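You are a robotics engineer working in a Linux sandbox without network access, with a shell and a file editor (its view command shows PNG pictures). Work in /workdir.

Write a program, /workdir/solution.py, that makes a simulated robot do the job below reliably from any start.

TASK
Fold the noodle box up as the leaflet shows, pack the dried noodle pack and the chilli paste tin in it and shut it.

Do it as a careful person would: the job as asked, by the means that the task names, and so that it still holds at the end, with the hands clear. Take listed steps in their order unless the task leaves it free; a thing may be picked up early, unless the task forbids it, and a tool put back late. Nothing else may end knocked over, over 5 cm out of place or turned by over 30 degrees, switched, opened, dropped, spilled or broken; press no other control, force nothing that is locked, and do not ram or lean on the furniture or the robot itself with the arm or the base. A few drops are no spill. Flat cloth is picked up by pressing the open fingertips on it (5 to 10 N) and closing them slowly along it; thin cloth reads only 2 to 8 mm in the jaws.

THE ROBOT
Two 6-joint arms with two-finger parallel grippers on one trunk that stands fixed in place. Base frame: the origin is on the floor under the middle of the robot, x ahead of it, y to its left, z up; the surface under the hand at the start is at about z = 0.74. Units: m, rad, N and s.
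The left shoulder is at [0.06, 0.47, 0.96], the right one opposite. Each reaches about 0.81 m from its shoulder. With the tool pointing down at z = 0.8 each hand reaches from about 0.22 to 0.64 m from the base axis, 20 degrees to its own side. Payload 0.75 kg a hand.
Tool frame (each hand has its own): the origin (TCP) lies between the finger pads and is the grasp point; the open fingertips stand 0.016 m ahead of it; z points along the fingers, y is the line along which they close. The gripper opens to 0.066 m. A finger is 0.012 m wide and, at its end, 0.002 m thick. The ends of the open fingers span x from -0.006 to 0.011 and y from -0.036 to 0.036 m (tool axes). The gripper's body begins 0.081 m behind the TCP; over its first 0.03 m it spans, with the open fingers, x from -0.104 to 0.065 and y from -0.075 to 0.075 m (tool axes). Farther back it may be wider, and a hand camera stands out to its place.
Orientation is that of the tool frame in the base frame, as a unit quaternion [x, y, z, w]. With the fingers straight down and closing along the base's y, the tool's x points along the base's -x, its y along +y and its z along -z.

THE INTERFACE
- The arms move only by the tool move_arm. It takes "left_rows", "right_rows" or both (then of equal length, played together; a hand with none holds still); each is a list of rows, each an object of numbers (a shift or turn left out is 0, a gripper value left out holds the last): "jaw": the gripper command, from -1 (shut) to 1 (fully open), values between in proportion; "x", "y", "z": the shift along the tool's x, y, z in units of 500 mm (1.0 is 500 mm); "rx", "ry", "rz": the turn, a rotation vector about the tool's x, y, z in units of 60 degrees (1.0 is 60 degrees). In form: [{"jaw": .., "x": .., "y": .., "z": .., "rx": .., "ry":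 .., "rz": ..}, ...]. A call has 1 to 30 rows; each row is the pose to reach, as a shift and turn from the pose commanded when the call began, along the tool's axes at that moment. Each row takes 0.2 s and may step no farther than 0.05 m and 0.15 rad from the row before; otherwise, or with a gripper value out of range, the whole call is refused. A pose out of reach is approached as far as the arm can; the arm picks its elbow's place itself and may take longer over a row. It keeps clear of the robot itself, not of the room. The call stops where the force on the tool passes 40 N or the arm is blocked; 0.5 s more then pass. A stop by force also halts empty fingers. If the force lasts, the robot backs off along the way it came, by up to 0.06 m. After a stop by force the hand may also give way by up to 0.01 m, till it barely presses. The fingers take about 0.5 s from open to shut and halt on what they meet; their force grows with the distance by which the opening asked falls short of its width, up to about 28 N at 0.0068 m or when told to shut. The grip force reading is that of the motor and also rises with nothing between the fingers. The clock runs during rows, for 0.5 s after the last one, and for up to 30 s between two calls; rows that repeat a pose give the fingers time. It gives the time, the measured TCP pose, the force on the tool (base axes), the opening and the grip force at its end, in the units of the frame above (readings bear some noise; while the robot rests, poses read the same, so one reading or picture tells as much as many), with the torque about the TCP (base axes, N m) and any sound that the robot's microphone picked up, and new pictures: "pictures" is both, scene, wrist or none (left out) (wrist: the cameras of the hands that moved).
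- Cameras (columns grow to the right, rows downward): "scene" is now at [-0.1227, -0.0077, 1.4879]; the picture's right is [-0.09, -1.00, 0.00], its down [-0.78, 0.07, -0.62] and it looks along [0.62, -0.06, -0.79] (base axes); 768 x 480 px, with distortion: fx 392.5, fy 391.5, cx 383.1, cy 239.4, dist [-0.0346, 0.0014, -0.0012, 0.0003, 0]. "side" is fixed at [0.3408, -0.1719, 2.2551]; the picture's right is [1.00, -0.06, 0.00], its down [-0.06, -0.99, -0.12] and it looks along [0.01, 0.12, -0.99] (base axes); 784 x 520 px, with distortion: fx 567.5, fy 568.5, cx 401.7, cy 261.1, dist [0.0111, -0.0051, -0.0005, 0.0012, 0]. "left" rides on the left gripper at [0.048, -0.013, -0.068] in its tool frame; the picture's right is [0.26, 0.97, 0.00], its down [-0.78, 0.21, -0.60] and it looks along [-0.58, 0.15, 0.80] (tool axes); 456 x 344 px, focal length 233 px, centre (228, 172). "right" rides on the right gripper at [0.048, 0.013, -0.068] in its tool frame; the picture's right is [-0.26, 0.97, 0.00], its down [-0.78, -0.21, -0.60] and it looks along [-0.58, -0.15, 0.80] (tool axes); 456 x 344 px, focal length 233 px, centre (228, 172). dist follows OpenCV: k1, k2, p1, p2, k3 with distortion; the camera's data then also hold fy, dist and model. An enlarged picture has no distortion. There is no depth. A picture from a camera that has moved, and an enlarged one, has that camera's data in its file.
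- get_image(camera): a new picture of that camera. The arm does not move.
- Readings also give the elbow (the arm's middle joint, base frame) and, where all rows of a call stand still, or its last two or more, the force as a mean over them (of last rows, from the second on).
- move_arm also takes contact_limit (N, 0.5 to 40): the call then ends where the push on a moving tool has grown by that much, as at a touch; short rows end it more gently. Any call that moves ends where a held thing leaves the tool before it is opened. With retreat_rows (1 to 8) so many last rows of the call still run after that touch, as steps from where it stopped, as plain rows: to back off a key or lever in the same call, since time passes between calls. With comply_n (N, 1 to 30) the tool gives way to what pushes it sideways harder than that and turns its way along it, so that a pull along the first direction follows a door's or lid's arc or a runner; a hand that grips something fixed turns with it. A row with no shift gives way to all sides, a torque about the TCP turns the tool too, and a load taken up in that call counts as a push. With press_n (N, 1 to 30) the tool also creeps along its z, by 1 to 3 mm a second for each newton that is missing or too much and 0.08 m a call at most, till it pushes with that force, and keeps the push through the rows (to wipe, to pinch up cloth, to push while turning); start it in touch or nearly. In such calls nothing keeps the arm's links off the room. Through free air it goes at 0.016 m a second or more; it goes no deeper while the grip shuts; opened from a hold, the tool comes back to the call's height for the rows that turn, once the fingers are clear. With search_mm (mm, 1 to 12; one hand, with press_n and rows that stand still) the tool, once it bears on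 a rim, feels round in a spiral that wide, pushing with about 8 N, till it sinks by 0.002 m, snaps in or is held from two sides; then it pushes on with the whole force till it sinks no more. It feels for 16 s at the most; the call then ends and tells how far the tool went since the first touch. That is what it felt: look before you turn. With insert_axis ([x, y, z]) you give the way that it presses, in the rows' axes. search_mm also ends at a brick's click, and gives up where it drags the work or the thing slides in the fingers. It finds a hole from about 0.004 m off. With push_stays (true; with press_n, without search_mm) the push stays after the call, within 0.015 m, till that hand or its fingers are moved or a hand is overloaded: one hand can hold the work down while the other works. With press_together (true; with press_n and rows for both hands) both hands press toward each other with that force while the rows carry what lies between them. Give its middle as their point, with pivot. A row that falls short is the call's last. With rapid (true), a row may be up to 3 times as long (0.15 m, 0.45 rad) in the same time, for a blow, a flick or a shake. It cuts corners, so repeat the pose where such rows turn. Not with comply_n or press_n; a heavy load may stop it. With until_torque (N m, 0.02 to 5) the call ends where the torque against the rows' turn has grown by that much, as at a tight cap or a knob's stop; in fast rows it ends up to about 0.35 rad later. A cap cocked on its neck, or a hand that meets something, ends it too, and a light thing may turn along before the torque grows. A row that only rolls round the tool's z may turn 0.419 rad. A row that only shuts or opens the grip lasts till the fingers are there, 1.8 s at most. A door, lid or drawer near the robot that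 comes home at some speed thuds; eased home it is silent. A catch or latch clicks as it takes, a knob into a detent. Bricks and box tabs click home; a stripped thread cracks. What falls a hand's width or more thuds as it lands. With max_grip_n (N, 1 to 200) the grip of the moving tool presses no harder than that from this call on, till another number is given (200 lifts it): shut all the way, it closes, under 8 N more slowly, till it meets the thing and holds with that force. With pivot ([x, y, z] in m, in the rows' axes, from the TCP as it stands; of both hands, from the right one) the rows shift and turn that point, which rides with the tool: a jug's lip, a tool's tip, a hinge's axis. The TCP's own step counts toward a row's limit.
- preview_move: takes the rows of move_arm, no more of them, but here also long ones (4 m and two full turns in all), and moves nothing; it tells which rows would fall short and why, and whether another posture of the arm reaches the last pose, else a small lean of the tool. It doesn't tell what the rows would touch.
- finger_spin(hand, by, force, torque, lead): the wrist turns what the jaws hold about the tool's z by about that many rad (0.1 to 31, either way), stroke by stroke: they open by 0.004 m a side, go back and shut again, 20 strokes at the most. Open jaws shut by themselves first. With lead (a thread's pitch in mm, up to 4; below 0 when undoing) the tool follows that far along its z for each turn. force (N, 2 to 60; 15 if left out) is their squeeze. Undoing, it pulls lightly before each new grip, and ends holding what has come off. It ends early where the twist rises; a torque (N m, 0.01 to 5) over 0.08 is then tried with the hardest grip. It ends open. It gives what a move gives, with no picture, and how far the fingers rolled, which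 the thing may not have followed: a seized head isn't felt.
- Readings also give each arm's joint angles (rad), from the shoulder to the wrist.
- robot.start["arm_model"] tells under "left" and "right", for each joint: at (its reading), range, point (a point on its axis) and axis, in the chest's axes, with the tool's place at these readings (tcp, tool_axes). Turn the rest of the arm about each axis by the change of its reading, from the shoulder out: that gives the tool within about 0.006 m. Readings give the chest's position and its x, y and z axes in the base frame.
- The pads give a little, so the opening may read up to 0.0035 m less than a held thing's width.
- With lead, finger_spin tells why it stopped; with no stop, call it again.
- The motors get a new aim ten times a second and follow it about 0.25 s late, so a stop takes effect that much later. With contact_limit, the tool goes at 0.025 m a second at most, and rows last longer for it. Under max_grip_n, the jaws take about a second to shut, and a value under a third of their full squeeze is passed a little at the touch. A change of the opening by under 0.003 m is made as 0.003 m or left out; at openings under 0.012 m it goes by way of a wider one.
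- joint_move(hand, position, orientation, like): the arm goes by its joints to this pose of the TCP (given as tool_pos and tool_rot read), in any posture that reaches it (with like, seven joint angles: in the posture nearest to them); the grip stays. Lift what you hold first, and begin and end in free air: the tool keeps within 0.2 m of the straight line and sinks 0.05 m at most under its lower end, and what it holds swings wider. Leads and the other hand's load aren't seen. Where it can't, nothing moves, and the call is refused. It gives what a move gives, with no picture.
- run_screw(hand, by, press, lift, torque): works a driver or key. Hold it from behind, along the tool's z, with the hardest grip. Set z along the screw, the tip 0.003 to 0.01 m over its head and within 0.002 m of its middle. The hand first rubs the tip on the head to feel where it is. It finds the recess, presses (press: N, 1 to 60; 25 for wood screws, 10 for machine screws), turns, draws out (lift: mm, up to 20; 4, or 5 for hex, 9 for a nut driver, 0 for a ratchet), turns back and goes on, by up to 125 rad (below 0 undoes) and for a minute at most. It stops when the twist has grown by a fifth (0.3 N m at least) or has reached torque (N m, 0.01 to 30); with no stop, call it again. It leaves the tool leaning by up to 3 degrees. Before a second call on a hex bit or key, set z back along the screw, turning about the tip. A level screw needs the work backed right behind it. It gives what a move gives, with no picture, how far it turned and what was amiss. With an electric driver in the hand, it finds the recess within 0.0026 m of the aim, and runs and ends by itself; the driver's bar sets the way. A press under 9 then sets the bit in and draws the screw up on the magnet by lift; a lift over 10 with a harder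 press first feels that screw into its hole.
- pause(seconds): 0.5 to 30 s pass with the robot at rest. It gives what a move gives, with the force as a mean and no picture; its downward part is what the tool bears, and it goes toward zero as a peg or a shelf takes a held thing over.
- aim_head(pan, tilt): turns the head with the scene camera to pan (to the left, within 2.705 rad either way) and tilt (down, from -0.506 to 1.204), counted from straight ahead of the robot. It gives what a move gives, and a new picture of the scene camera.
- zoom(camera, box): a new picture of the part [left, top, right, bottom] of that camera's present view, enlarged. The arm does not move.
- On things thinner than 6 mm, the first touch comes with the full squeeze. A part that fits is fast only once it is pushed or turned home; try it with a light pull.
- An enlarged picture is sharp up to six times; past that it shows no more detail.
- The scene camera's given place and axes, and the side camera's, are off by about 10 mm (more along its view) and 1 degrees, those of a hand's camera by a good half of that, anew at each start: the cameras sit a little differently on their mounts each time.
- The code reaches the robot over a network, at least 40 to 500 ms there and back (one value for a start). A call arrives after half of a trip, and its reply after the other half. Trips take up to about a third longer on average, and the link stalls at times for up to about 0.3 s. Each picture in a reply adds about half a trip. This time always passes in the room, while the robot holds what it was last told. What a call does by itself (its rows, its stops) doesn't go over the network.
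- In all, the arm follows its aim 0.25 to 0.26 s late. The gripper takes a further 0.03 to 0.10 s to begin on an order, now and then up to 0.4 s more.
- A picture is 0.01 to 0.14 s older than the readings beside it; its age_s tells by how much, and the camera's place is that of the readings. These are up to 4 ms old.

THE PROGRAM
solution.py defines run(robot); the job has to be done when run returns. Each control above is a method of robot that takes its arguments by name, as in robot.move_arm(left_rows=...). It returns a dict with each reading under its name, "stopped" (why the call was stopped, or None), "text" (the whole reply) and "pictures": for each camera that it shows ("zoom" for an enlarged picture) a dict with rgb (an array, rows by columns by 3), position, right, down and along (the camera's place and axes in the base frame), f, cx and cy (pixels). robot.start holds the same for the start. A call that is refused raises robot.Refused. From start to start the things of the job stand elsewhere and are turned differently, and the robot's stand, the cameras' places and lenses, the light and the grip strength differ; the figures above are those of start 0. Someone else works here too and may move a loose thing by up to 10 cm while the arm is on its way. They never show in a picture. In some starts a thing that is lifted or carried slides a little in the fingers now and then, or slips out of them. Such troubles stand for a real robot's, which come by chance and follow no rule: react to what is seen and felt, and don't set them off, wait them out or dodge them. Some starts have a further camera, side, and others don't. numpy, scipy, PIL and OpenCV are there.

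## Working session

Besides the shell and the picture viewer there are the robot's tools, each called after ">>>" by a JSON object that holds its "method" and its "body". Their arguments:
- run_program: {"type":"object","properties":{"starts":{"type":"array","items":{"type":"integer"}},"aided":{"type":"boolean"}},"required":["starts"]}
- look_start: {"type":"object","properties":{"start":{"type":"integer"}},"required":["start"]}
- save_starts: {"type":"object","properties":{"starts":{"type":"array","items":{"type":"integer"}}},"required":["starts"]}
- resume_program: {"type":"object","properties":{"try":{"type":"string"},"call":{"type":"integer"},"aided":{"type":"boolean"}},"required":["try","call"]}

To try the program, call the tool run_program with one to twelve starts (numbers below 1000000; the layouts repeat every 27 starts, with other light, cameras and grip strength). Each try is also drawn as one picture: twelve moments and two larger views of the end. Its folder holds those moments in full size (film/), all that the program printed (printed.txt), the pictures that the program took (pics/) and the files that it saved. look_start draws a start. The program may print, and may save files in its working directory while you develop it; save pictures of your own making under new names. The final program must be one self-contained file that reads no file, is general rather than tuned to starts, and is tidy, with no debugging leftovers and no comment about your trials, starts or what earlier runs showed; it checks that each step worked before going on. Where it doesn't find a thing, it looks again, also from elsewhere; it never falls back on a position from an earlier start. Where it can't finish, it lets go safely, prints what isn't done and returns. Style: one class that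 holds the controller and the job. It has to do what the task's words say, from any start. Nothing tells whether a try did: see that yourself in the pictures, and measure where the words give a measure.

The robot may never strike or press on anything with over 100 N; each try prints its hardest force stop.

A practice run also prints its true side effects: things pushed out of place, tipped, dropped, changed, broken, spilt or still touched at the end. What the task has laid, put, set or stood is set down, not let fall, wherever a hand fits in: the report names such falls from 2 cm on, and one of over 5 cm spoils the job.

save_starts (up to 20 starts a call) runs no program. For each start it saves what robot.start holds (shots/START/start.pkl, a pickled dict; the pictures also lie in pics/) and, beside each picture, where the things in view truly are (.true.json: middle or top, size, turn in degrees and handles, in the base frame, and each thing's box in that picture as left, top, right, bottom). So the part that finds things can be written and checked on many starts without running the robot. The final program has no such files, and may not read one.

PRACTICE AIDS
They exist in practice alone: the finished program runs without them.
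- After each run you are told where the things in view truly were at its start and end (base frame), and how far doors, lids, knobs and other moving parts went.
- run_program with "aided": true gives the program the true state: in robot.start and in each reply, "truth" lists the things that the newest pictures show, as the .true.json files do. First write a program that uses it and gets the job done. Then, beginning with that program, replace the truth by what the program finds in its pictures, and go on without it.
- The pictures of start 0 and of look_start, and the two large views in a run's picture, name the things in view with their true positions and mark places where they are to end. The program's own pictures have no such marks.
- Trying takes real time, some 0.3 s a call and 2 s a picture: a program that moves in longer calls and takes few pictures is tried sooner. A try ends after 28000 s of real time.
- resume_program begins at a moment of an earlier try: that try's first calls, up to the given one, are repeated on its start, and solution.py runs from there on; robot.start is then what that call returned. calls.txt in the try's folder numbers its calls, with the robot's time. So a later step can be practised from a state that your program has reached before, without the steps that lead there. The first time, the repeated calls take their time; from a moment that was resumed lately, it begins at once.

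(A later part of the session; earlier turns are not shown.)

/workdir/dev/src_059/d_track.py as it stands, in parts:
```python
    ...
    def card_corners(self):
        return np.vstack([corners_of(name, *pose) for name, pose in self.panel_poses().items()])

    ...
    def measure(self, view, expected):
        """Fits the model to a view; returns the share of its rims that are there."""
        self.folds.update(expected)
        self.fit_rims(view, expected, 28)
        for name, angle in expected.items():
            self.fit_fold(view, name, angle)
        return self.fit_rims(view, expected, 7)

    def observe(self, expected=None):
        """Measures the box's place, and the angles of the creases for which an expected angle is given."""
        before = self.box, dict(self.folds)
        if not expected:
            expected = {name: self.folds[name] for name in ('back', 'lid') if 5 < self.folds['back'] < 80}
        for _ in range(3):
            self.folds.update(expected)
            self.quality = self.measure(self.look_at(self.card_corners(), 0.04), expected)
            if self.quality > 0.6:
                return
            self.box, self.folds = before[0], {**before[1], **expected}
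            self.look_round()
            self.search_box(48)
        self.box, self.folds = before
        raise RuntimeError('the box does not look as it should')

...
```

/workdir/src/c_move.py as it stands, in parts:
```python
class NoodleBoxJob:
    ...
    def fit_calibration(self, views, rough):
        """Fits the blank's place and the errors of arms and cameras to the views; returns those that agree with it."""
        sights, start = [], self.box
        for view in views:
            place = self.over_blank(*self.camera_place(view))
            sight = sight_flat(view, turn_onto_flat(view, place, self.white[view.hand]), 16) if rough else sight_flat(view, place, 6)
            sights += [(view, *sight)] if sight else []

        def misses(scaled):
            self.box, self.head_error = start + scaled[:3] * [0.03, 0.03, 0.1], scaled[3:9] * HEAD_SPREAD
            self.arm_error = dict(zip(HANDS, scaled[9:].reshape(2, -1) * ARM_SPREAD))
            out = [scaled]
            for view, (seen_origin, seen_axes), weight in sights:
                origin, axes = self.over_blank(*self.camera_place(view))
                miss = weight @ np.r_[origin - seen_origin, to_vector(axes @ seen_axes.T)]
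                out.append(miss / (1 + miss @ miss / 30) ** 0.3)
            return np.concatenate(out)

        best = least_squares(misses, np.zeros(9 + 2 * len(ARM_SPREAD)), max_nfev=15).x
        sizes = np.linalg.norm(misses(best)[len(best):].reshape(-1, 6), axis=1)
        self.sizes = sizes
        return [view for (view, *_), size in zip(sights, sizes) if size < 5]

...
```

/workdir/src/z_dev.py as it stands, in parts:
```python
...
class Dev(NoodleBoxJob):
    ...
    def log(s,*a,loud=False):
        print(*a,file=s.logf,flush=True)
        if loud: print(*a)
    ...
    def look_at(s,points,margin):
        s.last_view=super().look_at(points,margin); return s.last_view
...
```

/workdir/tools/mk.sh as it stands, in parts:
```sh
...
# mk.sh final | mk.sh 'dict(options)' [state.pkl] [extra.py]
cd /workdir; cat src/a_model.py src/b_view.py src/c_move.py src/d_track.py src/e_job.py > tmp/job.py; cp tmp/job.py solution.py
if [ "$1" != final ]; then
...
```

```bash
cd /workdir; sed -n 1,360p src/e_job.py
```

```text
    # ------------------------------------------------------------ placing and holding the box
    def work_place(self, aside):
        """A place of the box, square to the robot and aside mm toward the front hand."""
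        ahead = np.clip(self.found_at - 0.045, 0.415, 0.425) - 0.005 * (aside < SIDES_ASIDE)
        return np.array([ahead, aside * MM * self.mirror, np.pi * (self.mirror > 0)])

    def bring_to(self, aside):
        """Slides the box to where both arms reach what is to be done next."""
        goal = self.work_place(aside)
        for _ in range(3):
            if self.lies_at(goal):
                return
            (self.slide_tray if self.folds['inner'] > 75 else self.drag_blank)(goal)
            self.rest(*HANDS)
            self.observe()
        if not self.lies_at(goal):
            raise RuntimeError('the box does not slide into place')

    def track_to(self, goal, point):
        """The box's places on a way to the goal, in steps of 8 mm for this point of it."""
        change = np.array([*(goal - self.box)[:2], wrap(goal[2] - self.box[2])])
        count = int((np.linalg.norm(change[:2]) + abs(change[2]) * np.linalg.norm(point) * MM) / 0.008) + 2
        return [self.box + change * s for s in np.linspace(0, 1, count + 1)]

    def drag_blank(self, goal):
        """Presses a fingertip of each hand on the flat panels and slides the blank to the goal."""
        spots, axes = {}, {}
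        for hand, y in ((self.front_hand, -115 if self.folds['front'] < 15 else -10), (self.back_hand, 165)):
            span = 60 if abs(y) > 50 else 20
            spots[hand] = min(((x, y) for x in range(-span, span + 1, 20)), key=lambda p: abs(self.at(*p)[0] - 0.38))
            out = max(((self.at(*spots[hand], 0, box) - shoulder(hand))[:2] for box in (self.box, goal)),
                      key=np.linalg.norm)
            heading = np.arctan2(out[1], out[0]) / DEG
            axes[hand] = attitude(heading, np.arcsin(np.clip((np.linalg.norm(out) - 0.51) / 0.216, 0, 0.75)) / DEG, heading)
        self.move({h: [dict(at=self.at(*spots[h], 90), axes=axes[h], gap=0)] for h in HANDS})
        self.check_unmoved()
        self.move({h: [dict(at=self.at(*spots[h], 10)), dict(at=self.at(*spots[h], 2), push=[0, 0, -5], rows=3)]
                   for h in HANDS})
        self.check_unmoved()
        held = {h: self.local(self.pose(h)[0]) for h in HANDS}
        ways, extra = {}, {h: np.zeros(3) for h in HANDS}
        for hand in HANDS:
            track = np.array([self.at(*held[hand], box) for box in self.track_to(goal, (60, 165))])
            ways[hand] = [dict(at=b, push=1.3 * unit(b - a + 1e-9) + [0, 0, -5]) for a, b in zip(track, track[1:])]
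        self.move(ways)
        for _ in range(4):
            miss = {h: (self.at(*held[h], goal) - self.pose(h)[0]) * [1, 1, 0] for h in HANDS}
            if max(np.linalg.norm(m) for m in miss.values()) < 0.005:
                break
            for hand in HANDS:
                extra[hand] += 0.8 * miss[hand]
            self.move({h: [dict(at=self.at(*held[h], goal) + extra[h], rows=3)] for h in HANDS})
        self.box = goal
        self.let_up(*HANDS)

    def wall_grip(self, tilt=0.0, force=0.0, gap=0.0, z=8, **more):
        """A waypoint for the front hand on the rolled wall, the tray tipped by tilt about its front edge."""
        lift = rot_x(tilt * DEG) @ [0, 5, z]
        return self.finger(lift + [0, -62, 0], self.tool(180, -10, 1 + tilt), gap, push=(0, 0, -force), **more)

    def take_wall(self):
        self.move({self.front_hand: [self.wall_grip(gap=40, z=110)]})
        self.check_unmoved()
        self.move({self.front_hand: [self.wall_grip(gap=40, z=30, rows=5), self.wall_grip(gap=26, z=22, rows=2)]})

    def leave_wall(self):
        self.move({self.front_hand: [self.wall_grip(gap=26, z=22, rows=4), self.wall_grip(gap=40, z=120)]})

    def slide_tray(self, goal):
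        """Pinches the rolled wall and slides the tray to the goal."""
        hand = self.front_hand
        self.take_wall()
        way = [self.wall_grip(z=22, rows=4)]
        for self.box in self.track_to(goal, (60, 60)):
            way.append(self.wall_grip(z=22))
        self.move({hand: way + [dict(rows=3)]})
        self.leave_wall()

    def hold_down(self, hand, x, y, gap=OPEN, force=13, lean=42):
        """Pins the blank to the table with both fingertips of a hand."""
        axes = self.tool(270, 0, -lean) if hand == self.back_hand else self.tool(90, 0, lean)
        self.move({hand: [self.finger((x, y, 100), axes, gap)]})
        self.check_unmoved()
        self.move({hand: [self.finger((x, y, 10), axes, gap), self.finger((x, y, 2), axes, gap, push=(0, 0, -4), rows=3)]})
        self.move({hand: [self.finger(self.finger_place(hand), axes, gap, push=(0, 0, -force), rows=3, ease=0)]})
        self.check_unmoved()

    # ------------------------------------------------------------ sides and ears
    def prise(self, edge, out, axes, length, top):
        """Raises a flat flap's edge by the friction of a front-hand finger; returns its next waypoints' maker.

        The soft waist joint alone brings the finger to the edge and pushes, which keeps it level.
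        The finger is turned so that its lowest corner leads, which meets the edge square.
        A first nip leaves the edge a little off the table, so that the pad gets below it at the second."""
        hand, edge, out = self.front_hand, np.array([*edge, 0.0]), np.array([*out, 0.0])
        arm = (self.at(*edge) - shoulder(hand)) * [1, 1, 0]
        across = unit(np.cross(UP, arm)) @ self.frame()
        inward, outside = -np.sign(across @ out), 6 / abs(across @ out)
        before = edge - inward * outside * across
        axes = max((axes @ rot_z(turn * DEG) for turn in (-18, 18)), key=lambda a: abs(a[2, 1]))

        def finger(point, **more):
            return self.finger(point, axes, toward=out[:2], **more)

        def swung(height, lead=1.0, **more):
            turn = rot_z(inward * (outside + lead * LIFT_LEAD) * MM / np.linalg.norm(arm))
            arc = self.frame() @ (height * UP + (np.sqrt(length ** 2 - height ** 2) - length) * out) * MM
            return dict(at=shoulder(hand) + turn @ (start[0] - shoulder(hand)) + arc, axes=turn @ start[1], **more)

        self.move({hand: [finger(before + 100 * UP)]})
        for onward in ([(3, -0.4, 8)], [(h, 1.0, 2) for h in np.linspace(11, top, 8)]):
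            self.move({hand: [finger(before + 10 * UP), finger(before + 4 * UP, rows=2),
                              finger(before, push=(0, 0, -3), rows=4)]})
            self.slacken(hand)
            start = self.aim[hand]
            self.move({hand: [dict(rows=3, ease=0), swung(0, rows=10, ease=0), dict(rows=2, ease=0)]})
            self.move({hand: [swung(1, rows=10, ease=0.05), swung(8, rows=8)]})
            self.move({hand: [swung(height, lead, rows=rows) for height, lead, rows in onward]})
        held_back = -inward * (self.pose(hand)[0] - self.aim[hand][0]) @ self.frame() @ across / MM
        return held_back > 0.25 * LIFT_LEAD, [swung(0.7 * top, 0.3, rows=4), finger(edge + 0.5 * top * UP + 12 * out, rows=4),
                                              finger(edge + 100 * UP + 12 * out)]

    def side_attitude(self, side):
        for lean in range(12, 46):
            axes = self.tool(90, -9 * side, lean)
            if inverse(self.front_hand, self.at(135 * side, -25), axes)[1] < 0.568:
                break
        return axes

    def side_finger(self, side, angle, reach=45.0, **more):
        """A waypoint for the front hand's outer finger, at an angle and a reach from the crease of a side."""
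        point = (side * (91 + reach * np.cos(angle * DEG)), -30, 1 + reach * np.sin(angle * DEG) + max(angle - 90, 0) / 30)
        return self.finger(point, self.side_attitude(side), toward=(side, 0), **more)

    def lift_near_side(self):
        """Prises up the edge of the side that faces the robot, so far that it stays off the table."""
        self.hold_down(self.back_hand, -18, -22, 20, 14)
        clear = self.finger((100, -170, 130), self.side_attitude(1))
        for _ in range(5):
            self.move({self.front_hand: [clear]})
            self.move({self.front_hand: self.prise((153, -30), (1, 0), self.side_attitude(1), 62, 32)[1] + [clear]})
            self.rest(self.front_hand)
            self.observe({'side+': 13})
            if self.folds['side+'] > 7:
                break
        self.let_up(self.back_hand)

    def lift_far_side(self):
        """Pins the far side and swings the blank up by the near one, so that the far crease takes a set."""
        hand = self.back_hand

        def pinch(angle, gap=0.0, z=20, **more):
            point = (182 * np.cos(angle * DEG) - 91, 10, 182 * np.sin(angle * DEG) + z)
            return self.finger(point, self.tool(270, 0, -30), gap, **more)

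        self.hold_down(self.front_hand, -126, -20, 10, 11)
        self.move({hand: [pinch(0, 40, 110), pinch(0, 40, rows=5), dict(rows=2), pinch(0, rows=4)]})
        self.move({hand: [pinch(a, rows=2) for a in np.linspace(4, 38, 8)]})
        self.call('pause', seconds=4)
        self.let_up(self.front_hand)
        self.move({hand: [pinch(a, rows=2) for a in np.linspace(32, 0, 7)] + [pinch(0, 30, rows=4), pinch(0, 30, 110)]})
        self.rest(*HANDS)
        self.observe({'side-': 20, 'side+': 87})

    def fold_side(self, side, furthest):
        """Gets a finger under a lifted side, carries it round its crease to an angle, waits and follows it back."""
        hand, angle, aim = self.front_hand, self.folds[panel('side', side)], furthest - 8
        first = 5 if angle < 45 else angle - 20
        entry = self.side_finger(side, 4, 76) if angle < 45 else self.side_finger(side, first)
        up = [self.side_finger(side, a, np.interp(a, (5, 60), (50, 45)), rows=2) for a in np.arange(first, 61, 11)]
        over = [self.side_finger(side, a, rows=2) for a in np.linspace(72, aim, 6)]
        self.move({hand: [dict(entry, at=entry['at'] + 0.09 * UP), entry, dict(rows=2)]})
        self.move({hand: up + over + [dict(rows=2)]})
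        for _ in range(4):
            x, _, z = self.finger_place(hand, toward=(side, 0))
            short = furthest - np.arctan2(z - 1, side * x - 91) / DEG
            if short < 2.5:
                break
            aim += min(0.8 * short, 12)
            self.move({hand: [self.side_finger(side, aim, rows=3), dict(rows=2)]})
        self.call('pause', seconds=10)
        self.move({hand: over[::-1] + [self.side_finger(side, 70, 100)]})

    def raise_side(self, side):
        """Lifts a side off the table and folds it well past square, so that it springs back to stand upright."""
        name = panel('side', side)
        for _ in range(3):
            self.bring_to(SIDES_ASIDE)
            if self.folds[name] > 7:
                break
            self.lift_near_side() if side > 0 else self.lift_far_side()
        if self.folds[name] <= 7:
            raise RuntimeError('a side stays flat on the table')
        self.hold_down(self.back_hand, 0, 92)
        for side in (side, 1):
            name, furthest = panel('side', side), 145
            for _ in range(3):
                if self.folds[name] > 83:
                    break
                self.fold_side(side, furthest)
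                self.rest(self.front_hand)
                self.observe({name: 87})
                furthest = min(furthest + np.clip(1.5 * (88 - self.folds[name]), 0, 12) * (self.folds[name] > 60), 165)
            if self.folds[name] < 78:
                raise RuntimeError('a side does not stand up')
        self.let_up(self.back_hand)
        self.rest(self.back_hand)

    def fold_ear(self, hand, side, end, furthest):
        """Pinches an ear from above and turns it round its crease, past square, so that it stays folded in."""
        radius, first = 29 if end < 0 else 22, self.folds[panel('front ear' if end < 0 else 'back ear', side)]

        def pinch(angle, gap=0, z=44, aside=0.0, **more):
            tip = self.at(side * (91 + aside - radius * np.sin(angle * DEG)),
                          end * (58.8 + radius * np.cos(angle * DEG)), z)
            axes = self.within_reach(hand, tip, self.tool(180 + end * side * (angle - 90)))
            return dict(at=tip, axes=axes, gap=gap, **more)

        aside, wide = 44 / np.tan(self.folds[panel('side', side)] * DEG), 44 if first < 30 else 26
        self.move({hand: [pinch(first, wide, 105, aside + 2), pinch(first, wide, aside=aside + 2, rows=4),
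                          pinch(first, aside=aside, rows=4)]})
        self.move({hand: [pinch(first, rows=2)] + [pinch(a) for a in np.linspace(first, furthest, 14)[1:]]})
        self.call('pause', seconds=6)
        self.move({hand: [pinch(a) for a in np.linspace(furthest, 85, 7)[1:]] +
                   [pinch(85, 24, rows=4), pinch(85, 24, 105, rows=4)]})

    def fold_ears(self, end):
        """Folds in the two ears at the front (end -1) or at the back (+1) while the other hand holds the blank."""
        hand, holder = (self.front_hand, self.back_hand)[::-end]
        self.bring_to(SIDES_ASIDE if end < 0 else 0)
        self.hold_down(holder, 0, -92 * end)
        for side in (1, -1):
            name = panel('front ear' if end < 0 else 'back ear', side)
            for furthest in (149, 156, 160):
                if self.folds[name] > 76:
                    break
                self.fold_ear(hand, side, end, furthest)
                self.rest(hand)
                self.observe({name: 86})
            if self.folds[name] < 68:
                raise RuntimeError('an ear does not stay folded in')
        self.let_up(holder)
        self.rest(holder)

    # ------------------------------------------------------------ the front wall
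    def raise_front(self, x=-5):
        """Prises the inner wall, breaks the wall top's crease so that it will roll over, and pulls the front wall up."""
        hand = self.front_hand

        def chain(wall, top, inner, along):
            angles = np.cumsum([wall, top, inner]) * DEG
            return np.array([x, -61.2 - np.cos(angles) @ [62, 8, along], 1 + np.sin(angles) @ [62, 8, along]])

        def bend(wall, top, inner, below, lean, force, gap=OPEN):
            return self.finger(chain(wall, top, inner, 60.5 - below), self.tool(180, -10, lean), gap, (0, -1),
                               push=(0, force, -force / 5), rows=4)

        def pinch(wall, slope, lean, force=0.0, gap=0, **more):
            return self.finger(chain(wall, slope - wall, 0, 28) + 2 * UP, self.tool(180, -10, lean), gap,
                               push=(0, 0, -force), **more)

        lifted, way_out = self.prise((x - 5, -191.7), (0, -1), self.tool(180, -10, 9), 100, 20)
        if not lifted:
            return self.move({hand: way_out})
        for way in ((7, 9, 9, 1, 2, 2.5), (8, 12, 12, 2, -4, 2.6), (7, 17, 16, 3, -8, 2.8), (6, 30, 16, 4, -10, 2.2),
                    (5, 45, 16, 7, -10, 1.6, 55), (3, 60, 15, 11, -10, 1.5, 40), (2, 75, 14, 15, -10, 1.5, 24)):
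            self.move({hand: [bend(*way)]})
        self.move({hand: [bend(0, 65, 10, 30, -10, 1, 24), pinch(0, 84, -4, 1, rows=4), dict(rows=2)]})
        self.call('pause', seconds=6)
        self.move({hand: [pinch(a, np.interp(a, (0, 50), (86, 112)), np.interp(a, (0, 50), (-4, -18)), rows=2)
                          for a in np.linspace(10, 80, 8)]})
        self.call('pause', seconds=8)
        self.move({hand: [pinch(65, 104, -12, rows=3), pinch(48, 95, -4, rows=3), pinch(48, 95, -4, gap=30, rows=4),
                          self.finger((x, -105, 135), self.tool(180, -10, 0), 30)]})

    def roll_front(self):
        """Sweeps the inner wall over with one finger while the other stands the front wall up; squeezes till it clicks."""
        hand = self.front_hand

        def jaws(outer, inner, **more):
            span = np.subtract(inner, outer)
            return self.finger((0, *outer), self.tool(180, -10, np.arctan2(span[1], span[0]) / DEG),
                               np.linalg.norm(span), (0, -1), **more)

        def rolled(top, inner, lean, force):
            angles = np.array([top, top + inner]) * DEG
            point = np.array([np.sin(angles) @ [8, 50] - 59.2, 63 + np.cos(angles) @ [8, 50]])
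            return jaws((-61, point[1] - (point[0] + 61) * np.tan(lean * DEG)), point, push=(0, 0, -force), rows=4)

        def closed(gap, z, force=0.0):
            return self.finger((0, -62, z), self.tool(180, -10, 0), gap, (0, -1), push=(0, 1.5, -force), rows=4)

        self.clicks = 0
        self.move({hand: [jaws((-186, 110), (-136, 141)), jaws((-188, 45), (-138, 76)), dict(rows=2)]})
        for y in (-110, -75, -61):
            self.move({hand: [jaws((y, 45), (y + 50, 76), rows=5)]})
        self.move({hand: [rolled(*way) for way in ((78, 14, 24, 1), (92, 18, 18, 1.5), (101, 30, 12, 2), (102, 45, 5, 2),
                                                  (101, 57, 0, 1.5))]})
        self.call('pause', seconds=6)
        self.move({hand: [closed(23, 17, 2), closed(18, 17, 2)]})
        for gap in (9.5, 8.5, 10.5, 9):
            for way in ([closed(14, 19), closed(gap, 19)], [closed(gap, 5, 8), dict(rows=3)], [closed(0, 6, 2)]):
                if self.clicks < 2:
                    self.move({hand: way})
        self.move({hand: [self.wall_grip(gap=26, z=12, rows=4), dict(rows=2), self.wall_grip(gap=30, z=130)]})

    def fold_front(self):
        """Stands the front wall up and rolls it over the ears until its tabs sit in the floor."""
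        self.bring_to(0)
        self.hold_down(self.back_hand, 0, 45, 30, 13, 45)
        for _ in range(6):
            if self.folds['front'] < 20:
                self.raise_front()
                expected = {'front': 43, 'top': 38, 'inner': 5}
            else:
                self.roll_front()
                expected = {'front': 89, 'top': 87, 'inner': 94} if self.clicks >= 2 else {'front': 51, 'top': 57, 'inner': 60}
            self.rest(self.front_hand)
            self.observe(expected)
            if self.folds['front'] > 80 and self.clicks >= 2:
                break
        if self.folds['front'] <= 80:
            raise RuntimeError('the front wall does not lock')
        self.folds.update(LOCKED)
        self.let_up(self.back_hand)
        self.rest(self.back_hand)

    # ------------------------------------------------------------ the lid
    def tongue_grip(self, wall, slope, gap=0.0, back=0.0, **more):
        """A waypoint for the back hand's outer finger behind the tongue."""
        angles = np.array([wall, slope]) * DEG
        point = (0, 61.2 + np.cos(angles) @ [181, 9] + back, 3 + np.sin(angles) @ [181, 9])
        return self.finger(point, self.tool(180, 0, slope - 90), gap, (0, 1), **more)

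    def get_under(self, outside, under):
        """Tips the tray by its front wall, so that the back hand can slip a finger under the lid's end."""
        front, hand = self.front_hand, self.back_hand
        self.move({hand: [dict(outside, at=outside['at'] + 0.08 * UP), outside]})
        self.move({front: [self.wall_grip(6.5, rows=8), dict(rows=2)]})
        self.move({hand: [dict(under, rows=6), dict(rows=2)]})
        self.move({front: [self.wall_grip(rows=6), self.wall_grip(force=8, rows=3)]})

    def fold_tongue(self):
        """Pinches the tongue and turns it well past square."""
        hand = self.back_hand
        self.get_under(self.tongue_grip(0, 45, 56, 40), self.tongue_grip(0, 45, 56))
        self.move({hand: [self.tongue_grip(0, 45, rows=6), dict(rows=2)]})
        self.move({hand: [self.tongue_grip(0, a, rows=2) for a in np.linspace(54, 120, 9)]})
        self.call('pause', seconds=7)
        self.move({hand: [self.tongue_grip(0, a, rows=2) for a in (105, 90, 75)] +
                   [self.tongue_grip(0, 75, 20, 8, rows=3), dict(rows=2), self.tongue_grip(30, 75, 20, 35)]})

    def raise_back(self, x=52):
        """Gets a finger under the lid beside the tongue, stands the back wall up and lets it spring back open."""
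        hand = self.back_hand

        def under(angle, radius, **more):
            point = (x, 61.2 + radius * np.cos(angle * DEG), 6 + (radius - 5) * np.sin(angle * DEG))
            return self.finger(point, self.tool(180, 0, np.interp(angle, (10, 70), (-45, -25))), 60, (0, 1), **more)
```

```bash
cd /workdir; sed -n 360,700p src/e_job.py
```

```text
            return self.finger(point, self.tool(180, 0, np.interp(angle, (10, 70), (-45, -25))), 60, (0, 1), **more)

        self.get_under(under(0, 215), under(0, 168))
        self.move({hand: [under(a, 166, rows=2) for a in np.linspace(5, 95, 9)]})
        self.call('pause', seconds=6)
        self.move({hand: [under(a, 166, rows=2) for a in (80, 65, 50, 42)] + [under(46, 230)]})

    def raise_lid(self):
        """Bends the tongue and raises the back wall with the lid, while the front hand holds the tray."""
        self.bring_to(0)
        self.take_wall()
        self.move({self.front_hand: [self.wall_grip(gap=26, rows=2), self.wall_grip(rows=4)]})
        for step, expected, least in ((self.fold_tongue, {'tongue': 67}, 50), (self.raise_back, {'back': 43}, 25)):
            name, = expected
            for _ in range(3):
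                if self.folds[name] > least:
                    break
                step()
                self.rest(self.back_hand)
                self.observe(expected)
            if self.folds[name] <= least:
                raise RuntimeError(f'the crease of the {name} takes no set')
        self.move({self.front_hand: [self.wall_grip(rows=3), self.wall_grip(gap=26, rows=3)]})
        self.leave_wall()
        self.rest(self.front_hand)

    def on_lid(self, wall, lid, radius, **more):
        """A waypoint for the back hand's fingertips on the outside of the lid."""
        angles = np.array([wall, wall + lid, wall + lid - 90]) * DEG
        point = (0, 61.2 + np.cos(angles) @ [64.2, radius, 2.5], 1 + np.sin(angles) @ [64.2, radius, 2.5])
        return self.finger(point, self.tool(180, 0, -50), 10, (0, 1), **more)

    def guide(self, y, z, force=0.0, **more):
        """A waypoint at which one finger backs the front wall and the other stands over the slot's outer rim."""
        axes, gap = self.frame() @ rot_z(8.5 * DEG) @ self.frame().T @ self.tool(270, 24, 16), 30
        corner = axes @ [5.5, np.sign(axes[2, 1]) * gap / 2, 0] * MM
        return dict(at=self.at(0, y, z) - corner, axes=axes, gap=gap, push=self.frame() @ [0, force, 0], **more)

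    def tuck_tongue(self):
        """One hand brings the lid down while the other steers the tongue into its slot; returns whether it went in."""
        front, back, wall, lid = self.front_hand, self.back_hand, self.folds['back'], self.folds['lid']
        self.move({front: [self.guide(-100, 130)], back: [self.on_lid(wall - 13, lid, 185)]})
        self.check_unmoved()
        self.move({front: [self.guide(-80, 58), self.guide(-63, 58, rows=4)]})
        self.move({back: [self.on_lid(wall - 13, lid, np.interp(wall + lid, (75, 100), (105, 65)))]})
        self.move({back: [self.on_lid(min(a - lid, 90), max(a - 90, lid), np.interp(a, (45, 75, 100, 160), (100, 88, 60, 82)),
                                      push=(0, 0, np.interp(a, (110, 160), (0, -2))), rows=3)
                          for a in np.linspace(wall + lid, 160, 11)]})
        self.folds.update(UPRIGHT_BACK)
        self.observe({'lid': 70})
        self.move({front: [self.guide(-80, 58, rows=2), self.guide(-80, 73, rows=2), self.guide(-70, 73, rows=2),
                           self.guide(-58, 68, 0.8, rows=5), dict(rows=2)], back: [dict(rows=4)]})
        self.move({back: [self.on_lid(90, a, 83, push=(0, 0, -3), rows=3) for a in (75, 79, 83, 87)]})
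        self.move({front: [self.guide(-90, 68, rows=4), self.guide(-130, 110)]})
        return self.local(self.pose(back)[0])[2] < RIM + 15

    def press_lid(self):
        """Presses the lid home over its tongue, and takes first the back hand and then the front hand away."""
        def press(y, z, force=0.0, **more):
            return self.finger((12, y, z), self.tool(180, 0, 75), 0, push=(0, 0, -force), **more)

        self.move({self.front_hand: [press(-130, 110)]})
        self.observe({'lid': 88})
        self.move({self.front_hand: [press(-38, 95), press(-38, 78, rows=3), press(-38, 70, 8, rows=5), dict(rows=3)]})
        self.leave_lid()
        self.move({self.front_hand: [press(-38, 74, rows=3), press(-42, 90, rows=3), press(-130, 110)]})

    def leave_lid(self):
        tip, axes = self.pose(self.back_hand)
        if self.local(tip)[2] < 150:
            self.move({self.back_hand: [dict(at=tip - 0.04 * axes[:, 2], push=[0, 0, 0], rows=4), self.on_lid(45, 0, 230)]})

    def is_shut(self):
        """Looks at the lid with no hand on it: it either hides the noodles or has sprung open."""
        if self.spot_near(self.look_at(self.at(0, 0), 0.13), PACK, self.box) is not None:
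            self.observe({'back': 55, 'lid': 50} if self.folds['back'] > 80 else None)
            return False
        self.folds.update(UPRIGHT_BACK)
        self.observe({'lid': 89})
        return self.folds['lid'] > 84

    def shut(self):
        """Tucks the tongue in, presses the lid home and sees that it stays so."""
        if self.is_shut():
            return
        self.bring_to(PACKING_ASIDE)
        if self.folds['back'] > 80 or self.tuck_tongue():
            self.folds.update(tongue=84)
            self.press_lid()
        self.leave_lid()
        self.rest(*HANDS)
        self.call('pause', seconds=8)
        if not self.is_shut():
            raise RuntimeError('the lid does not stay shut')

    # ------------------------------------------------------------ the goods
    def views_of_table(self):
        """Ever more laborious looks at the table: ahead, to either side, and down on the box from each hand."""
        yield self.look_round()
        yield from [self.turn_head(pan, tilt) for pan, tilt in ((0.6, 0.85), (-0.6, 0.85), self.gaze)]
        for hand in HANDS:
            tip = np.array([self.box[0] - 0.03, self.box[1] + 0.05 * SIDE[hand], TABLE_Z + 0.22])
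            self.move({hand: [dict(at=tip, axes=self.within_reach(hand, tip, attitude(0, 0, 90 * SIDE[hand]))), dict(rows=2)]})
            view = self.hand_view(hand)
            self.rest(hand)
            yield view

    def find_item(self, item):
        """Looks for an item on the table and in the box; returns its (x, y, turn)."""
        z = TABLE_Z + (item.size[2] - item.patch[2] / 2) * MM
        for view in self.views_of_table():
            place = spot_item(view, item, z, (0.15, 0.66, -0.7, 0.7), self.white[view.hand])
            if place is not None:
                return place
        raise RuntimeError(f'the {item.name} is nowhere to be seen')

    def spot_near(self, view, item, place, lifted=0.0):
        """Where a view shows the item near this place, or None."""
        area = (place[0] - 0.13, place[0] + 0.13, place[1] - 0.13, place[1] + 0.13)
        return spot_item(view, item, TABLE_Z + lifted + (item.size[2] - 1) * MM, area, self.white[view.hand])

    def hand_for(self, place):
        return self.front_hand if self.in_box(place) else 'left' if place[1] > self.box[1] else 'right'

    def in_box(self, place):
        x, y, _ = self.local(on_table(place))
        return self.folds['inner'] > 75 and abs(x) < 88 and -57 < y < 75

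    def choose_grip(self, item, place, goals, rim=0.0):
        """The least awkward grip that serves at the item's place and at one of the goals (x, y, turn) behind a rim.

        Returns the hand's attitudes there and the goal, or None."""
        def best(places, grip, lowest, obstacles):
            options = []
            for x, y, turn in places:
                tip, axes = on_table((x, y), GRIP_HEIGHT), rot_z(turn) @ grip
                cost = max(self.strain(hand, tip + lift * UP, axes) for lift in (0, 0.1))
                clear = (HAND_BODY @ axes[2]).min() / MM + GRIP_HEIGHT > lowest and not in_open_hand((obstacles - tip) @ axes)
                options.append((cost if clear else np.inf, axes, (x, y, turn)))
            return min(options, key=lambda option: option[0])

        hand, edges, grips = self.hand_for(place), edge_points(self.panel_poses()), []
        for lean in range(0, 41, 4):
            for spin in (0, 180):
                take = best([place + [0, 0, turn * DEG] for turn in item.turns], attitude(0, lean, spin), 10,
                            edges[edges[:, 2] > TABLE_Z + 0.03])
                put = best(goals, attitude(0, lean, spin), rim + 6, edges[:0])
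                grips.append((take[0] + put[0] + 0.03 * lean, take[1], put[1], put[2]))
        cost, *grip = min(grips, key=lambda option: option[0])
        return grip if np.isfinite(cost) else None

    def pick_up(self, hand, item, place, goals, rim):
        """Homes in on the item with the hand's camera and grips it; returns the attitude and place to set it down."""
        for looks in range(5):
            grip = self.choose_grip(item, place, goals, rim)
            if not grip or self.hand_for(place) != hand:
                raise RuntimeError(f'the {item.name} is out of reach')
            tip, axes = on_table(place, GRIP_HEIGHT), grip[0]
            high = tip + 0.19 * UP
            self.move({hand: [dict(at=high, axes=self.within_reach(hand, high, axes))] * (looks == 0) +
                       [dict(at=tip - 0.075 * axes[:, 2], axes=axes, gap=OPEN), dict(rows=3)]})
            aimed, place = place, self.spot_near(self.hand_view(hand), item, place)
            if place is None:
                raise RuntimeError(f'the {item.name} is not where it was seen')
            turn = wrap(2 * (place[2] - aimed[2])) / 2
            if np.linalg.norm((place - aimed)[:2]) < 0.008 and abs(turn) < 8 * DEG:
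                break
        tip, axes, extra = on_table(place, GRIP_HEIGHT), rot_z(turn) @ axes, np.zeros(3)
        for height in (0.03, 0.024):
            self.move({hand: [dict(at=tip + extra - height * axes[:, 2], axes=axes, rows=3), dict(rows=2)]})
            extra += 0.7 * (tip - height * axes[:, 2] - self.pose(hand)[0])
        seen = self.spot_near(self.hand_view(hand), item, place)
        if seen is None or np.linalg.norm((seen - place)[:2]) > 0.012:
            raise RuntimeError(f'the {item.name} is not where it was seen')
        self.move({hand: [dict(at=tip + extra, rows=4), dict(rows=2)]})
        self.move({hand: [dict(gap=0, rows=6)]}, max_grip_n=15)
        if min(abs(self.opening(hand) - side) for side in item.size[1:]) > 5:
            raise RuntimeError(f'the fingers missed the {item.name}')
        return grip[1:]

    def carry(self, item, place, goals, rim=0.0):
        """Carries an item to one of the goals, low over the table or over the rim of the box, and sets it down."""
        hand = self.hand_for(place)
        axes, goal = self.pick_up(hand, item, place, goals, rim)
        width, down = self.opening(hand), on_table(goal, GRIP_HEIGHT + 2 * (rim > 0))
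        entry = down + self.frame() @ [0, *item.entry] * MM if rim else down + 0.018 * UP
        over, height, across = np.array([*entry[:2], down[2] + (rim + 30) * MM]), rim + 38, []
        if rim and hand == self.back_hand:
            height = (self.card_corners()[:, 2].max() - TABLE_Z) / MM + 40
            across = [dict(at=self.at(0, 170, height), axes=axes), dict(at=self.at(0, 50, 150))]
        try:
            self.move({hand: [dict(self.rise(hand, 25), rows=3), self.rise(hand, height)] + across +
                       [dict(at=over, axes=axes), dict(rows=2)]}, carrying=True)
            if self.opening(hand) < width - 10:
                raise RuntimeError(f'the {item.name} has slipped')
            tip = self.pose(hand)[0]
            held = self.spot_near(self.hand_view(hand), item, tip, tip[2] - TABLE_Z - GRIP_HEIGHT * MM)
            slid = np.zeros(3) if held is None else np.clip(held - tip, -0.02, 0.02)
            extra = (0.7 * (over - tip) - slid) * [1, 1, 0]
            self.move({hand: [dict(at=over + extra), dict(at=entry + extra, rows=6),
                              dict(at=[*(down + extra)[:2], entry[2]], rows=4),
                              dict(at=down + extra, push=[0, 0, -2], rows=6), dict(rows=2)]}, carrying=True)
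        except RuntimeError:
            if self.opening(hand) > width - 10:
                self.set_down(hand)
            raise
        self.move({hand: [dict(gap=width + 7, rows=3), dict(at=down + extra + 0.025 * UP, push=[0, 0, 0], rows=3),
                          dict(at=over)] + across[::-1]}, max_grip_n=200)
        self.rest(hand)

    def set_down(self, hand):
        """Lowers what a hand still holds until it meets whatever is below it."""
        with suppress(RuntimeError):
            self.move({hand: [dict(at=on_table(self.pose(hand)[0], GRIP_HEIGHT))]}, carrying=True, contact_limit=12)

    def draw_out(self, item, place):
        """Presses the fingertips on an item that the hand has no room to grip, and slides it off the stand or the box."""
        hand, top = self.hand_for(place), on_table(place, item.size[2])
        heading = 0 if place[0] < 0.28 else 90 * SIDE[hand]
        out = rot_z(heading * DEG)[:, 0]
        axes = min((attitude(heading, -30, spin) for spin in (heading, heading + 180)),
                   key=lambda axes: self.strain(hand, top, axes))
        self.move({hand: [dict(at=top - 0.15 * axes[:, 2], axes=axes, gap=12), dict(at=top - 0.012 * axes[:, 2]),
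                          dict(at=top, push=-5 * UP, rows=4), dict(at=top + 0.11 * out, push=2 * out - 5 * UP, rows=14)]})
        self.let_up(hand)
        self.rest(hand)

    def in_the_way(self, item, place):
        """Whether an item at this place would meet the sliding blank, or the hand that works on the lid's end."""
        hull = cv2.convexHull(np.array(OUTLINE, np.float32))
        boxes = self.track_to(self.work_place(SIDES_ASIDE), (0, 100))[::3]
        boxes += [self.work_place(aside) for aside in range(-70, SIDES_ASIDE + 30, 20)]
        along = (item.size[0] - item.size[1]) / 2 * MM * rot_z(place[2])[:, 0]
        points = [on_table(place) + s * along for s in (-1, 0, 1)]
        return any(cv2.pointPolygonTest(hull, tuple(((point - self.at(0, 0, 0, box)) @ self.frame(box) / MM)[:2]), True)
                   > -0.7 * item.size[1] - 12 for box in boxes for point in points)

    def put_aside(self, item, place):
        """Moves an item to free table beside the box."""
        spots = [(x, y * SIDE[self.hand_for(place)], 0) for y in (0.44, 0.48, 0.52) for x in (0.42, 0.46)]
        x, y, _ = next((spot for spot in spots if not self.in_the_way(item, spot)), spots[-1])
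        goals = [(x, y, turn * DEG) for turn in item.turns]
        if self.choose_grip(item, place, goals):
            self.carry(item, place, goals)
        else:
            self.draw_out(item, place)

    def clear_work_place(self):
        """Moves the goods aside where they lie on the blank or in the way of the work."""
        self.observe()
        for item in (PACK, TIN):
            place = self.find_item(item)
            if self.in_the_way(item, place):
                self.put_aside(item, place)
                if self.in_the_way(item, self.find_item(item)):
                    raise RuntimeError(f'the {item.name} is still in the way')
        self.observe()

    def places_in_box(self, item):
        """The noodles go along the back and the tin in front of them, unless they have slipped to the front."""
        x, y = item.place
        if item is TIN and self.local(on_table(self.find_item(PACK)))[1] < 0:
            y = PACK.place[1]
        return [(*self.at(x, y)[:2], self.box[2] + heading * DEG) for heading in item.headings]

    def pack(self, item):
        """Lays an item in the box. One that has slipped into it is set right if the fingers fit round it."""
        self.bring_to(PACKING_ASIDE)
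        goals, place = self.places_in_box(item), self.find_item(item)
        for _ in range(3):
            if not self.in_box(place) and not self.choose_grip(item, place, goals, RIM):
                self.put_aside(item, place)
                place = self.find_item(item)
        self.check_unmoved()
        try:
            self.carry(item, place, goals, RIM)
        except RuntimeError:
            if not self.in_box(place):
                raise
            self.withdraw()
        self.observe()
        if not self.in_box(self.find_item(item)):
            raise RuntimeError(f'the {item.name} does not lie in the box')

    # ------------------------------------------------------------ the job
    def stages(self):
        """The steps in order: what each is called, what it does and which creases it moves."""
        return [('finding the blank', self.calibrate, ()),
                ('clearing the work place', self.clear_work_place, ()),
                ('standing the near side up', lambda: self.raise_side(1), ('side+',)),
                ('standing the far side up', lambda: self.raise_side(-1), ('side+', 'side-')),
                ('folding in the front ears', lambda: self.fold_ears(-1), ('front ear+', 'front ear-')),
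                ('folding in the back ears', lambda: self.fold_ears(1), ('back ear+', 'back ear-')),
                ('rolling the front wall over', self.fold_front, ('front', 'top', 'inner')),
                ('raising the back wall and the lid', self.raise_lid, ('back', 'lid', 'tongue')),
                ('packing the noodles', lambda: self.pack(PACK), ('back', 'lid')),
                ('packing the tin', lambda: self.pack(TIN), ('back', 'lid')),
                ('shutting the lid', self.shut, ())]

    def recover(self, creases):
        """Takes the hands away after a step has gone wrong, and looks how things stand."""
        for _ in range(3):
            try:
                self.withdraw()
                if self.found_at:
                    self.observe({name: self.folds[name] for name in creases})
                return
            except RuntimeError as trouble:
                print('While drawing back:', trouble)

    def run(self):
        stages = self.stages()
        for index, (name, stage, creases) in enumerate(stages):
            for _ in range(4):
                try:
                    stage()
                    break
                except RuntimeError as trouble:
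                    print(f'While {name}: {trouble}')
                    self.recover(creases)
            else:
                print('Not done:', ', '.join(name for name, *_ in stages[index:]))
                return
        print('The box is folded, packed and shut.')


def run(robot):
    NoodleBoxJob(robot).run()
```

```bash
cd /workdir; cat src/z_dev.py; cat tools/inject_head.py; ls runs | tail -30
```

```text
# ================================================================ development only
import pickle, sys, copy, base64, time
np.set_printoptions(precision=4,suppress=True,linewidth=170)
NAMES={'side-':'left side','side+':'right side','front ear-':'left front ear','front ear+':'right front ear','back ear-':'left back ear','back ear+':'right back ear','front':'front wall','top':'wall top','inner':'inner wall','back':'back wall','lid':'lid','tongue':'lid tongue'}
SHORT={'side-':'S-','side+':'S+','front ear-':'F-','front ear+':'F+','back ear-':'B-','back ear+':'B+','front':'FW','top':'WT','inner':'IW','back':'BW','lid':'LID','tongue':'TG'}
class Dev(NoodleBoxJob):
    use_truth=True; first=0; last=99; once=False
    def __init__(s,robot):
        s.truth={}; s.n=0; s.T=np.zeros(3); s.records=[]; s.zooms=0; s.old={}; s.logf=open('log.txt','a')
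        for t in robot.start.get('truth') or []: s.truth[t['name']]=t
        super().__init__(robot)
    def log(s,*a,loud=False):
        print(*a,file=s.logf,flush=True)
        if loud: print(*a)
    def call(s,control,**a):
        r=super().call(control,**a); s.n+=1; s.zooms+=control=='zoom'
        for t in r.get('truth') or []: s.truth[t['name']]=t
        for l in r.get('text','').split('\n'):
            if l and control in('move_arm','joint_move','pause') and not l.startswith(('clock','left_','right_','chest','head pan','stops so','left joints allow','right joints allow')) and 'times; it has' not in l: s.log('   TXT',s.n,l[:200])
        return r
    def true_box(s):
        t=s.truth; b=t['noodle box']; c=np.array(b['centre'][:2]); yaw=b['yaw']*DEG
        if 'noodle box left side' in t and 'noodle box right side' in t:
            d=np.array(t['noodle box right side']['pivot'])-t['noodle box left side']['pivot']; y2=np.arctan2(d[1],d[0])
            if abs(wrap(y2-yaw))<0.8*DEG: yaw+=np.clip(wrap(y2-yaw),-.5*DEG,.5*DEG)
        return np.array([*c,yaw])
    def mapped(s,t): return np.array([*(rot_z(s.T[2])[:2,:2]@t[:2]+s.T[:2]),t[2]+s.T[2]])
    def now(s,n):
        if s.mirror<0: n=n.translate(str.maketrans('+-','-+'))
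        return s.truth.get('noodle box '+NAMES[n],{}).get('now',0)
    def angles(s):
        o=[]
        for k,v in SHORT.items():
            a=s.now(k)
            if abs(a-s.old.get(k,0))>1.2: o.append(f"{v}={a:.{int(abs(a)<5)}f}"); s.old[k]=a
        return ' '.join(o)
    def calibrate(s):
        super().calibrate()
        s.log('cal sizes',s.sizes.round(1),'mirror',s.mirror); [s.log((s.arm_error[h]*1000).round(0)) for h in HANDS]
        if s.truth:
            t=s.true_box(); a=wrap(s.box[2]-t[2]); s.T=np.array([*(s.box[:2]-rot_z(a)[:2,:2]@t[:2]),a]); s.log('cal',len(s.sizes),s.sizes.max().round(1),'vs truth',((s.box-t)[:2]*1000).round(1),round(a/DEG,2))
    def move(s,ways,**o):
        try: super().move(ways,**o)
        finally:
            f=getattr(s,"frame_up",sys._getframe(1)); t=f"[{s.n}] {f.f_code.co_name}:{f.f_lineno}"
            for h in ways:
                p=s.local(s.pose(h)[0]); e=p-s.local(s.aim[h][0])
                t+=f" {h[0]} {p[0]:.0f} {p[1]:.0f} {p[2]:.1f} e {e[0]:.0f} {e[1]:.0f} {e[2]:.0f} g{s.opening(h):.0f}"
            if s.truth and s.found_at:
                b=s.mapped(s.true_box()); d=s.local(np.array([*b[:2],TABLE_Z])); tl=s.truth['noodle box']['tilt']
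                t+=f" |box {d[0]:.0f} {d[1]:.0f} {wrap(b[2]-s.box[2])/DEG:.1f}"+(f" tilt {tl}" if tl else '')+' '+s.angles()
            s.log(t,'F',*[f"{np.linalg.norm(s.reading[h+'_contact_force']):.0f}" for h in HANDS])
    def look_at(s,points,margin):
        s.last_view=super().look_at(points,margin); return s.last_view
    def observe(s,expected=None):
        before=s.box.copy(); prior=dict(s.folds); f=sys._getframe(1); t0=time.process_time()
        if s.use_truth:
            s.folds.update(expected or {}); s.look_at(s.card_corners(),0.04)
        else:
            try: super().observe(expected)
            except RuntimeError: s.log(f"[{s.n}] OBS FAILED {f.f_code.co_name}:{f.f_lineno}",s.quality,expected); raise
        t=f"[{s.n}] OBS {f.f_code.co_name}:{f.f_lineno} {time.process_time()-t0:.1f}s"
        if s.truth:
            b=s.mapped(s.true_box()); A={k:s.now(k) for k in NAMES}; v=copy.copy(s.last_view); v.image=v.warmth=v.light=v.hidden=None
            s.records.append(dict(zoom=s.zooms,n=s.n,view=v.__dict__,before=before,prior=prior,expected=expected,box=b,folds=A,mirror=s.mirror,white=s.white,tag=f.f_code.co_name,tilt=s.truth['noodle box']['tilt']))
            pickle.dump(s.records,open('records.pkl','wb'))
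            if s.use_truth:
                s.box=b; s.folds.update({k:A[k] for k in expected or {}})
            d=s.local(np.array([*b[:2],TABLE_Z])); t+=f" err {d[0]:.1f} {d[1]:.1f} {wrap(b[2]-s.box[2])/DEG:.1f} "+' '.join(f"{SHORT[k]}={s.folds[k]:.0f}({A[k]:.0f})" for k in expected or {})
        else: t+=' '+' '.join(f"{SHORT[k]}={s.folds[k]:.0f}" for k in expected or {})
        s.log(t,f"moved {np.linalg.norm((s.box-before)[:2])*1000:.0f}",'q%.2f'%getattr(s,'quality',0))
    def item_error(s,item,p):
        if p is None or item.name not in s.truth: return p
        t=s.truth[item.name]; q=s.mapped(np.array([*t['centre'][:2],t['yaw']*DEG]))
        return f"at {s.local(on_table(p))[:2].round(0)} err {((p-q)[:2]*1000).round(1)} {wrap(2*(p[2]-q[2]))/2/DEG*(item is PACK):.1f} z {t['centre'][2]} tilt {t['tilt']}"
    def find_item(s,item):
        p=super().find_item(item); s.log(f'[{s.n}] find',item.name,s.item_error(item,p)); return p
    def spot_near(s,view,item,place,lifted=0.0):
        p=super().spot_near(view,item,place,lifted); s.log(f'[{s.n}] close',item.name,s.item_error(item,p),'held %s'%((p-place)[:2]*1000).round(0) if lifted and p is not None else ''); return p
    def stages(s):
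        def wrapped(i,name,f):
            def g():
                s.log(f'[{s.n}] STAGE {i} {name}'); s.save(i); f()
                if s.truth and i in(7,): print(f'[{s.n}]',i,' '.join(f"{SHORT[k]}={s.now(k):.0f}" for k in {3:['side+','side-'],5:['side+','side-','front ear+','front ear-','back ear+','back ear-'],6:['front','top','inner'],7:['back','lid','tongue'],10:list(SHORT)}[i]))
            return g
        return [(n,wrapped(i,n,f),c) for i,(n,f,c) in enumerate(super().stages()) if s.first<=i<=s.last]
    def recover(s,c):
        s.log('RECOVER',sys.exc_info()[1]); super().recover(c)
        if s.once: raise KeyboardInterrupt
    def save(s,name):
        if s.scene is None: return
        d={k:v for k,v in s.__dict__.items() if k not in ('robot','reading','logf','records','last_view','zooms','first','last','use_truth','once','plan','frame_up','now_doing')}
        v=copy.copy(s.scene); v.image=np.zeros(v.image.shape[:2]+(0,)); v.warmth=v.light=v.hidden=None; d['scene']=v
        pickle.dump(d,open(f'state_{name}_{s.n}.pkl','wb'))
    def load(s,blob):
        d=pickle.loads(base64.b64decode(blob)); d['old']={}; s.__dict__.update(d)
def run(robot):
    s=Dev(robot)
    if BLOB: s.load(BLOB)
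    s.__dict__.update(OPTIONS)
    with suppress(KeyboardInterrupt): s.run()
CENTRES=[[0.349, 0.09], [0.412, 0.05], [0.383, -0.01], [0.339, 0.032], [0.421, 0.048], [0.371, -0.018], [0.42, -0.045], [0.375, -0.042], [0.436, 0.047], [0.455, 0.039], [0.377, 0.103], [0.37, 0.105], [0.439, 0.017], [0.374, -0.02], [0.347, 0.141], [0.423, 0.042], [0.449, -0.014], [0.35, 0.146], [0.447, 0.017], [0.406, 0.007], [0.443, 0.11], [0.478, 0.015], [0.35, 0.145], [0.397, 0.004], [0.428, -0.071], [0.381, 0.05], [0.449, 0.093]]
class Inject(Dev):
    """PLAN: layout -> [(function, nth move in it, action, condition on (fraction, local tip))]"""
    def __init__(s,robot):
        super().__init__(robot); c=s.truth['noodle box']['centre'][:2]
        s.plan=list(PLAN.get(int(np.linalg.norm(np.array(CENTRES)-c,axis=1).argmin()),[])); s.counts={}; s.now_doing=None; s.kept=None; s.dy=0; s.item=None
    def carry(s,item,place,goals,rim=0.0):
        s.item=(item is PACK and 'pack' or 'tin')+('' if rim else '_aside'); return super().carry(item,place,goals,rim)
    def guide(s,y,z,force=0.0,**m): return super().guide(y-s.dy,z,force,**m)
    def tuck_tongue(s):
        s.dy=25 if 'badtuck' in s.plan else 0
        if s.dy: s.plan.remove('badtuck'); print('INJECT badtuck')
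        return super().tuck_tongue()
    def choose_grip(s,item,place,goals,rim=0.0):
        if rim and 'draw' in s.plan: s.plan.remove('draw'); print('INJECT draw'); s.draw_out(item,place); raise RuntimeError('drawn')
        return super().choose_grip(item,place,goals,rim)
    def move(s,ways,**o):
        name=sys._getframe(1).f_code.co_name; name=s.item if name=='carry' else name
        k=s.counts[name]=s.counts.get(name,0)+1
        s.now_doing=next((p for p in s.plan if p[:2]==(name,k)),None); s.frame_up=sys._getframe(1)
        try: super().move(ways,**o)
        finally:
            if s.kept: s.sent,s.kept=s.kept,None
    def play(s,goals,options):
        p,s.now_doing=s.now_doing,None
        if not p: return super().play(goals,options)
        h=list(goals[0])[0]; k=next((i for i,g in enumerate(goals) if p[3](i/len(goals),s.local(g[h][0]))),len(goals)-1)+1
        why,_=super().play(goals[:k],options); print('INJECT',p[:3],s.local(s.pose(h)[0]).round(0))
        if p[2]=='drop':
            g=goals[k-1][h]; super().play([{h:(*g[:2],j)} for j in (1,1,1,1,-1,-1,-1,-1)],{})
        for h in goals[k-1]: s.jaw[h]=goals[k-1][h][2]
        s.kept=None if why else dict(s.sent); return 'injected',[]
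def run(robot):
    s=Inject(robot); s.__dict__.update(OPTIONS); s.run()
059_start63
059_start70
059_start71
059_start75
059_start76
059_start79
060_start58
060_start60
060_start62
060_start64
060_start65
060_start66
060_start67
060_start68
060_start69
060_start72
060_start73
060_start74
061_start104
061_start105
061_start107
061_start81
061_start82
061_start84
061_start85
061_start86
061_start87
061_start93
061_start94
061_start95
```

```bash
cd /workdir; python3 - <<'E'
import re
p='src/c_move.py'; s=open(p).read()
s=s.replace("        self.sizes = sizes\n","")
s=s.replace("""            self.quality = self.measure(self.look_at(self.card_corners(), 0.04), expected)
            if self.quality > 0.6:""","""            if self.measure(self.look_at(self.card_corners(), 0.04), expected) > 0.6:""")
open(p,'w').write(s)
p='src/d_track.py'; s=open(p).read()
s=s.replace("""            self.quality = self.measure(self.look_at(self.card_corners(), 0.04), expected)
            if self.quality > 0.6:""","""            if self.measure(self.look_at(self.card_corners(), 0.04), expected) > 0.6:""")
open(p,'w').write(s)
p='src/z_dev.py'; s=open(p).read()
s=s.replace("s.log('cal sizes',s.sizes.round(1),'mirror',s.mirror)","s.log('cal mirror',s.mirror)").replace("s.log('cal',len(s.sizes),s.sizes.max().round(1),'vs truth'","s.log('cal vs truth'")
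s=s.replace("    def look_at(s,points,margin):","    def measure(s,view,expected):\n        s.quality=super().measure(view,expected); return s.quality\n    def look_at(s,points,margin):")
open(p,'w').write(s)
E
grep -n "sizes\|quality" src/*.py | cut -c1-160; tools/mk.sh final; wc solution.py; cp -r src dev/src_062; cat runs/061_start81/printed.txt | head -30
```

```text
src/c_move.py:302:        sizes = np.linalg.norm(misses(best)[len(best):].reshape(-1, 6), axis=1)
src/c_move.py:303:        return [view for (view, *_), size in zip(sights, sizes) if size < 5]
src/z_dev.py:56:        s.quality=super().measure(view,expected); return s.quality
src/z_dev.py:65:            except RuntimeError: s.log(f"[{s.n}] OBS FAILED {f.f_code.co_name}:{f.f_lineno}",s.quality,expected); raise
src/z_dev.py:75:        s.log(t,f"moved {np.linalg.norm((s.box-before)[:2])*1000:.0f}",'q%.2f'%getattr(s,'quality',0))
 1556  9992 83562 solution.py
[278] 7 BW=44 LID=2 TG=68
INJECT ('pack', 1, 'drop') [  2. 147. 178.]
While packing the noodles: a move was stopped: None
While drawing back: the box does not look as it should
While drawing back: the box does not look as it should
While drawing back: the box does not look as it should
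While packing the noodles: the box does not look as it should
While drawing back: the box does not look as it should
While drawing back: the box does not look as it should
While drawing back: the box does not look as it should
While packing the noodles: the box does not look as it should
While drawing back: the box does not look as it should
While drawing back: the box does not look as it should
While drawing back: the box does not look as it should
While packing the noodles: the box does not look as it should
While drawing back: the box does not look as it should
While drawing back: the box does not look as it should
While drawing back: the box does not look as it should
Not done: packing the noodles, packing the tin, shutting the lid
```

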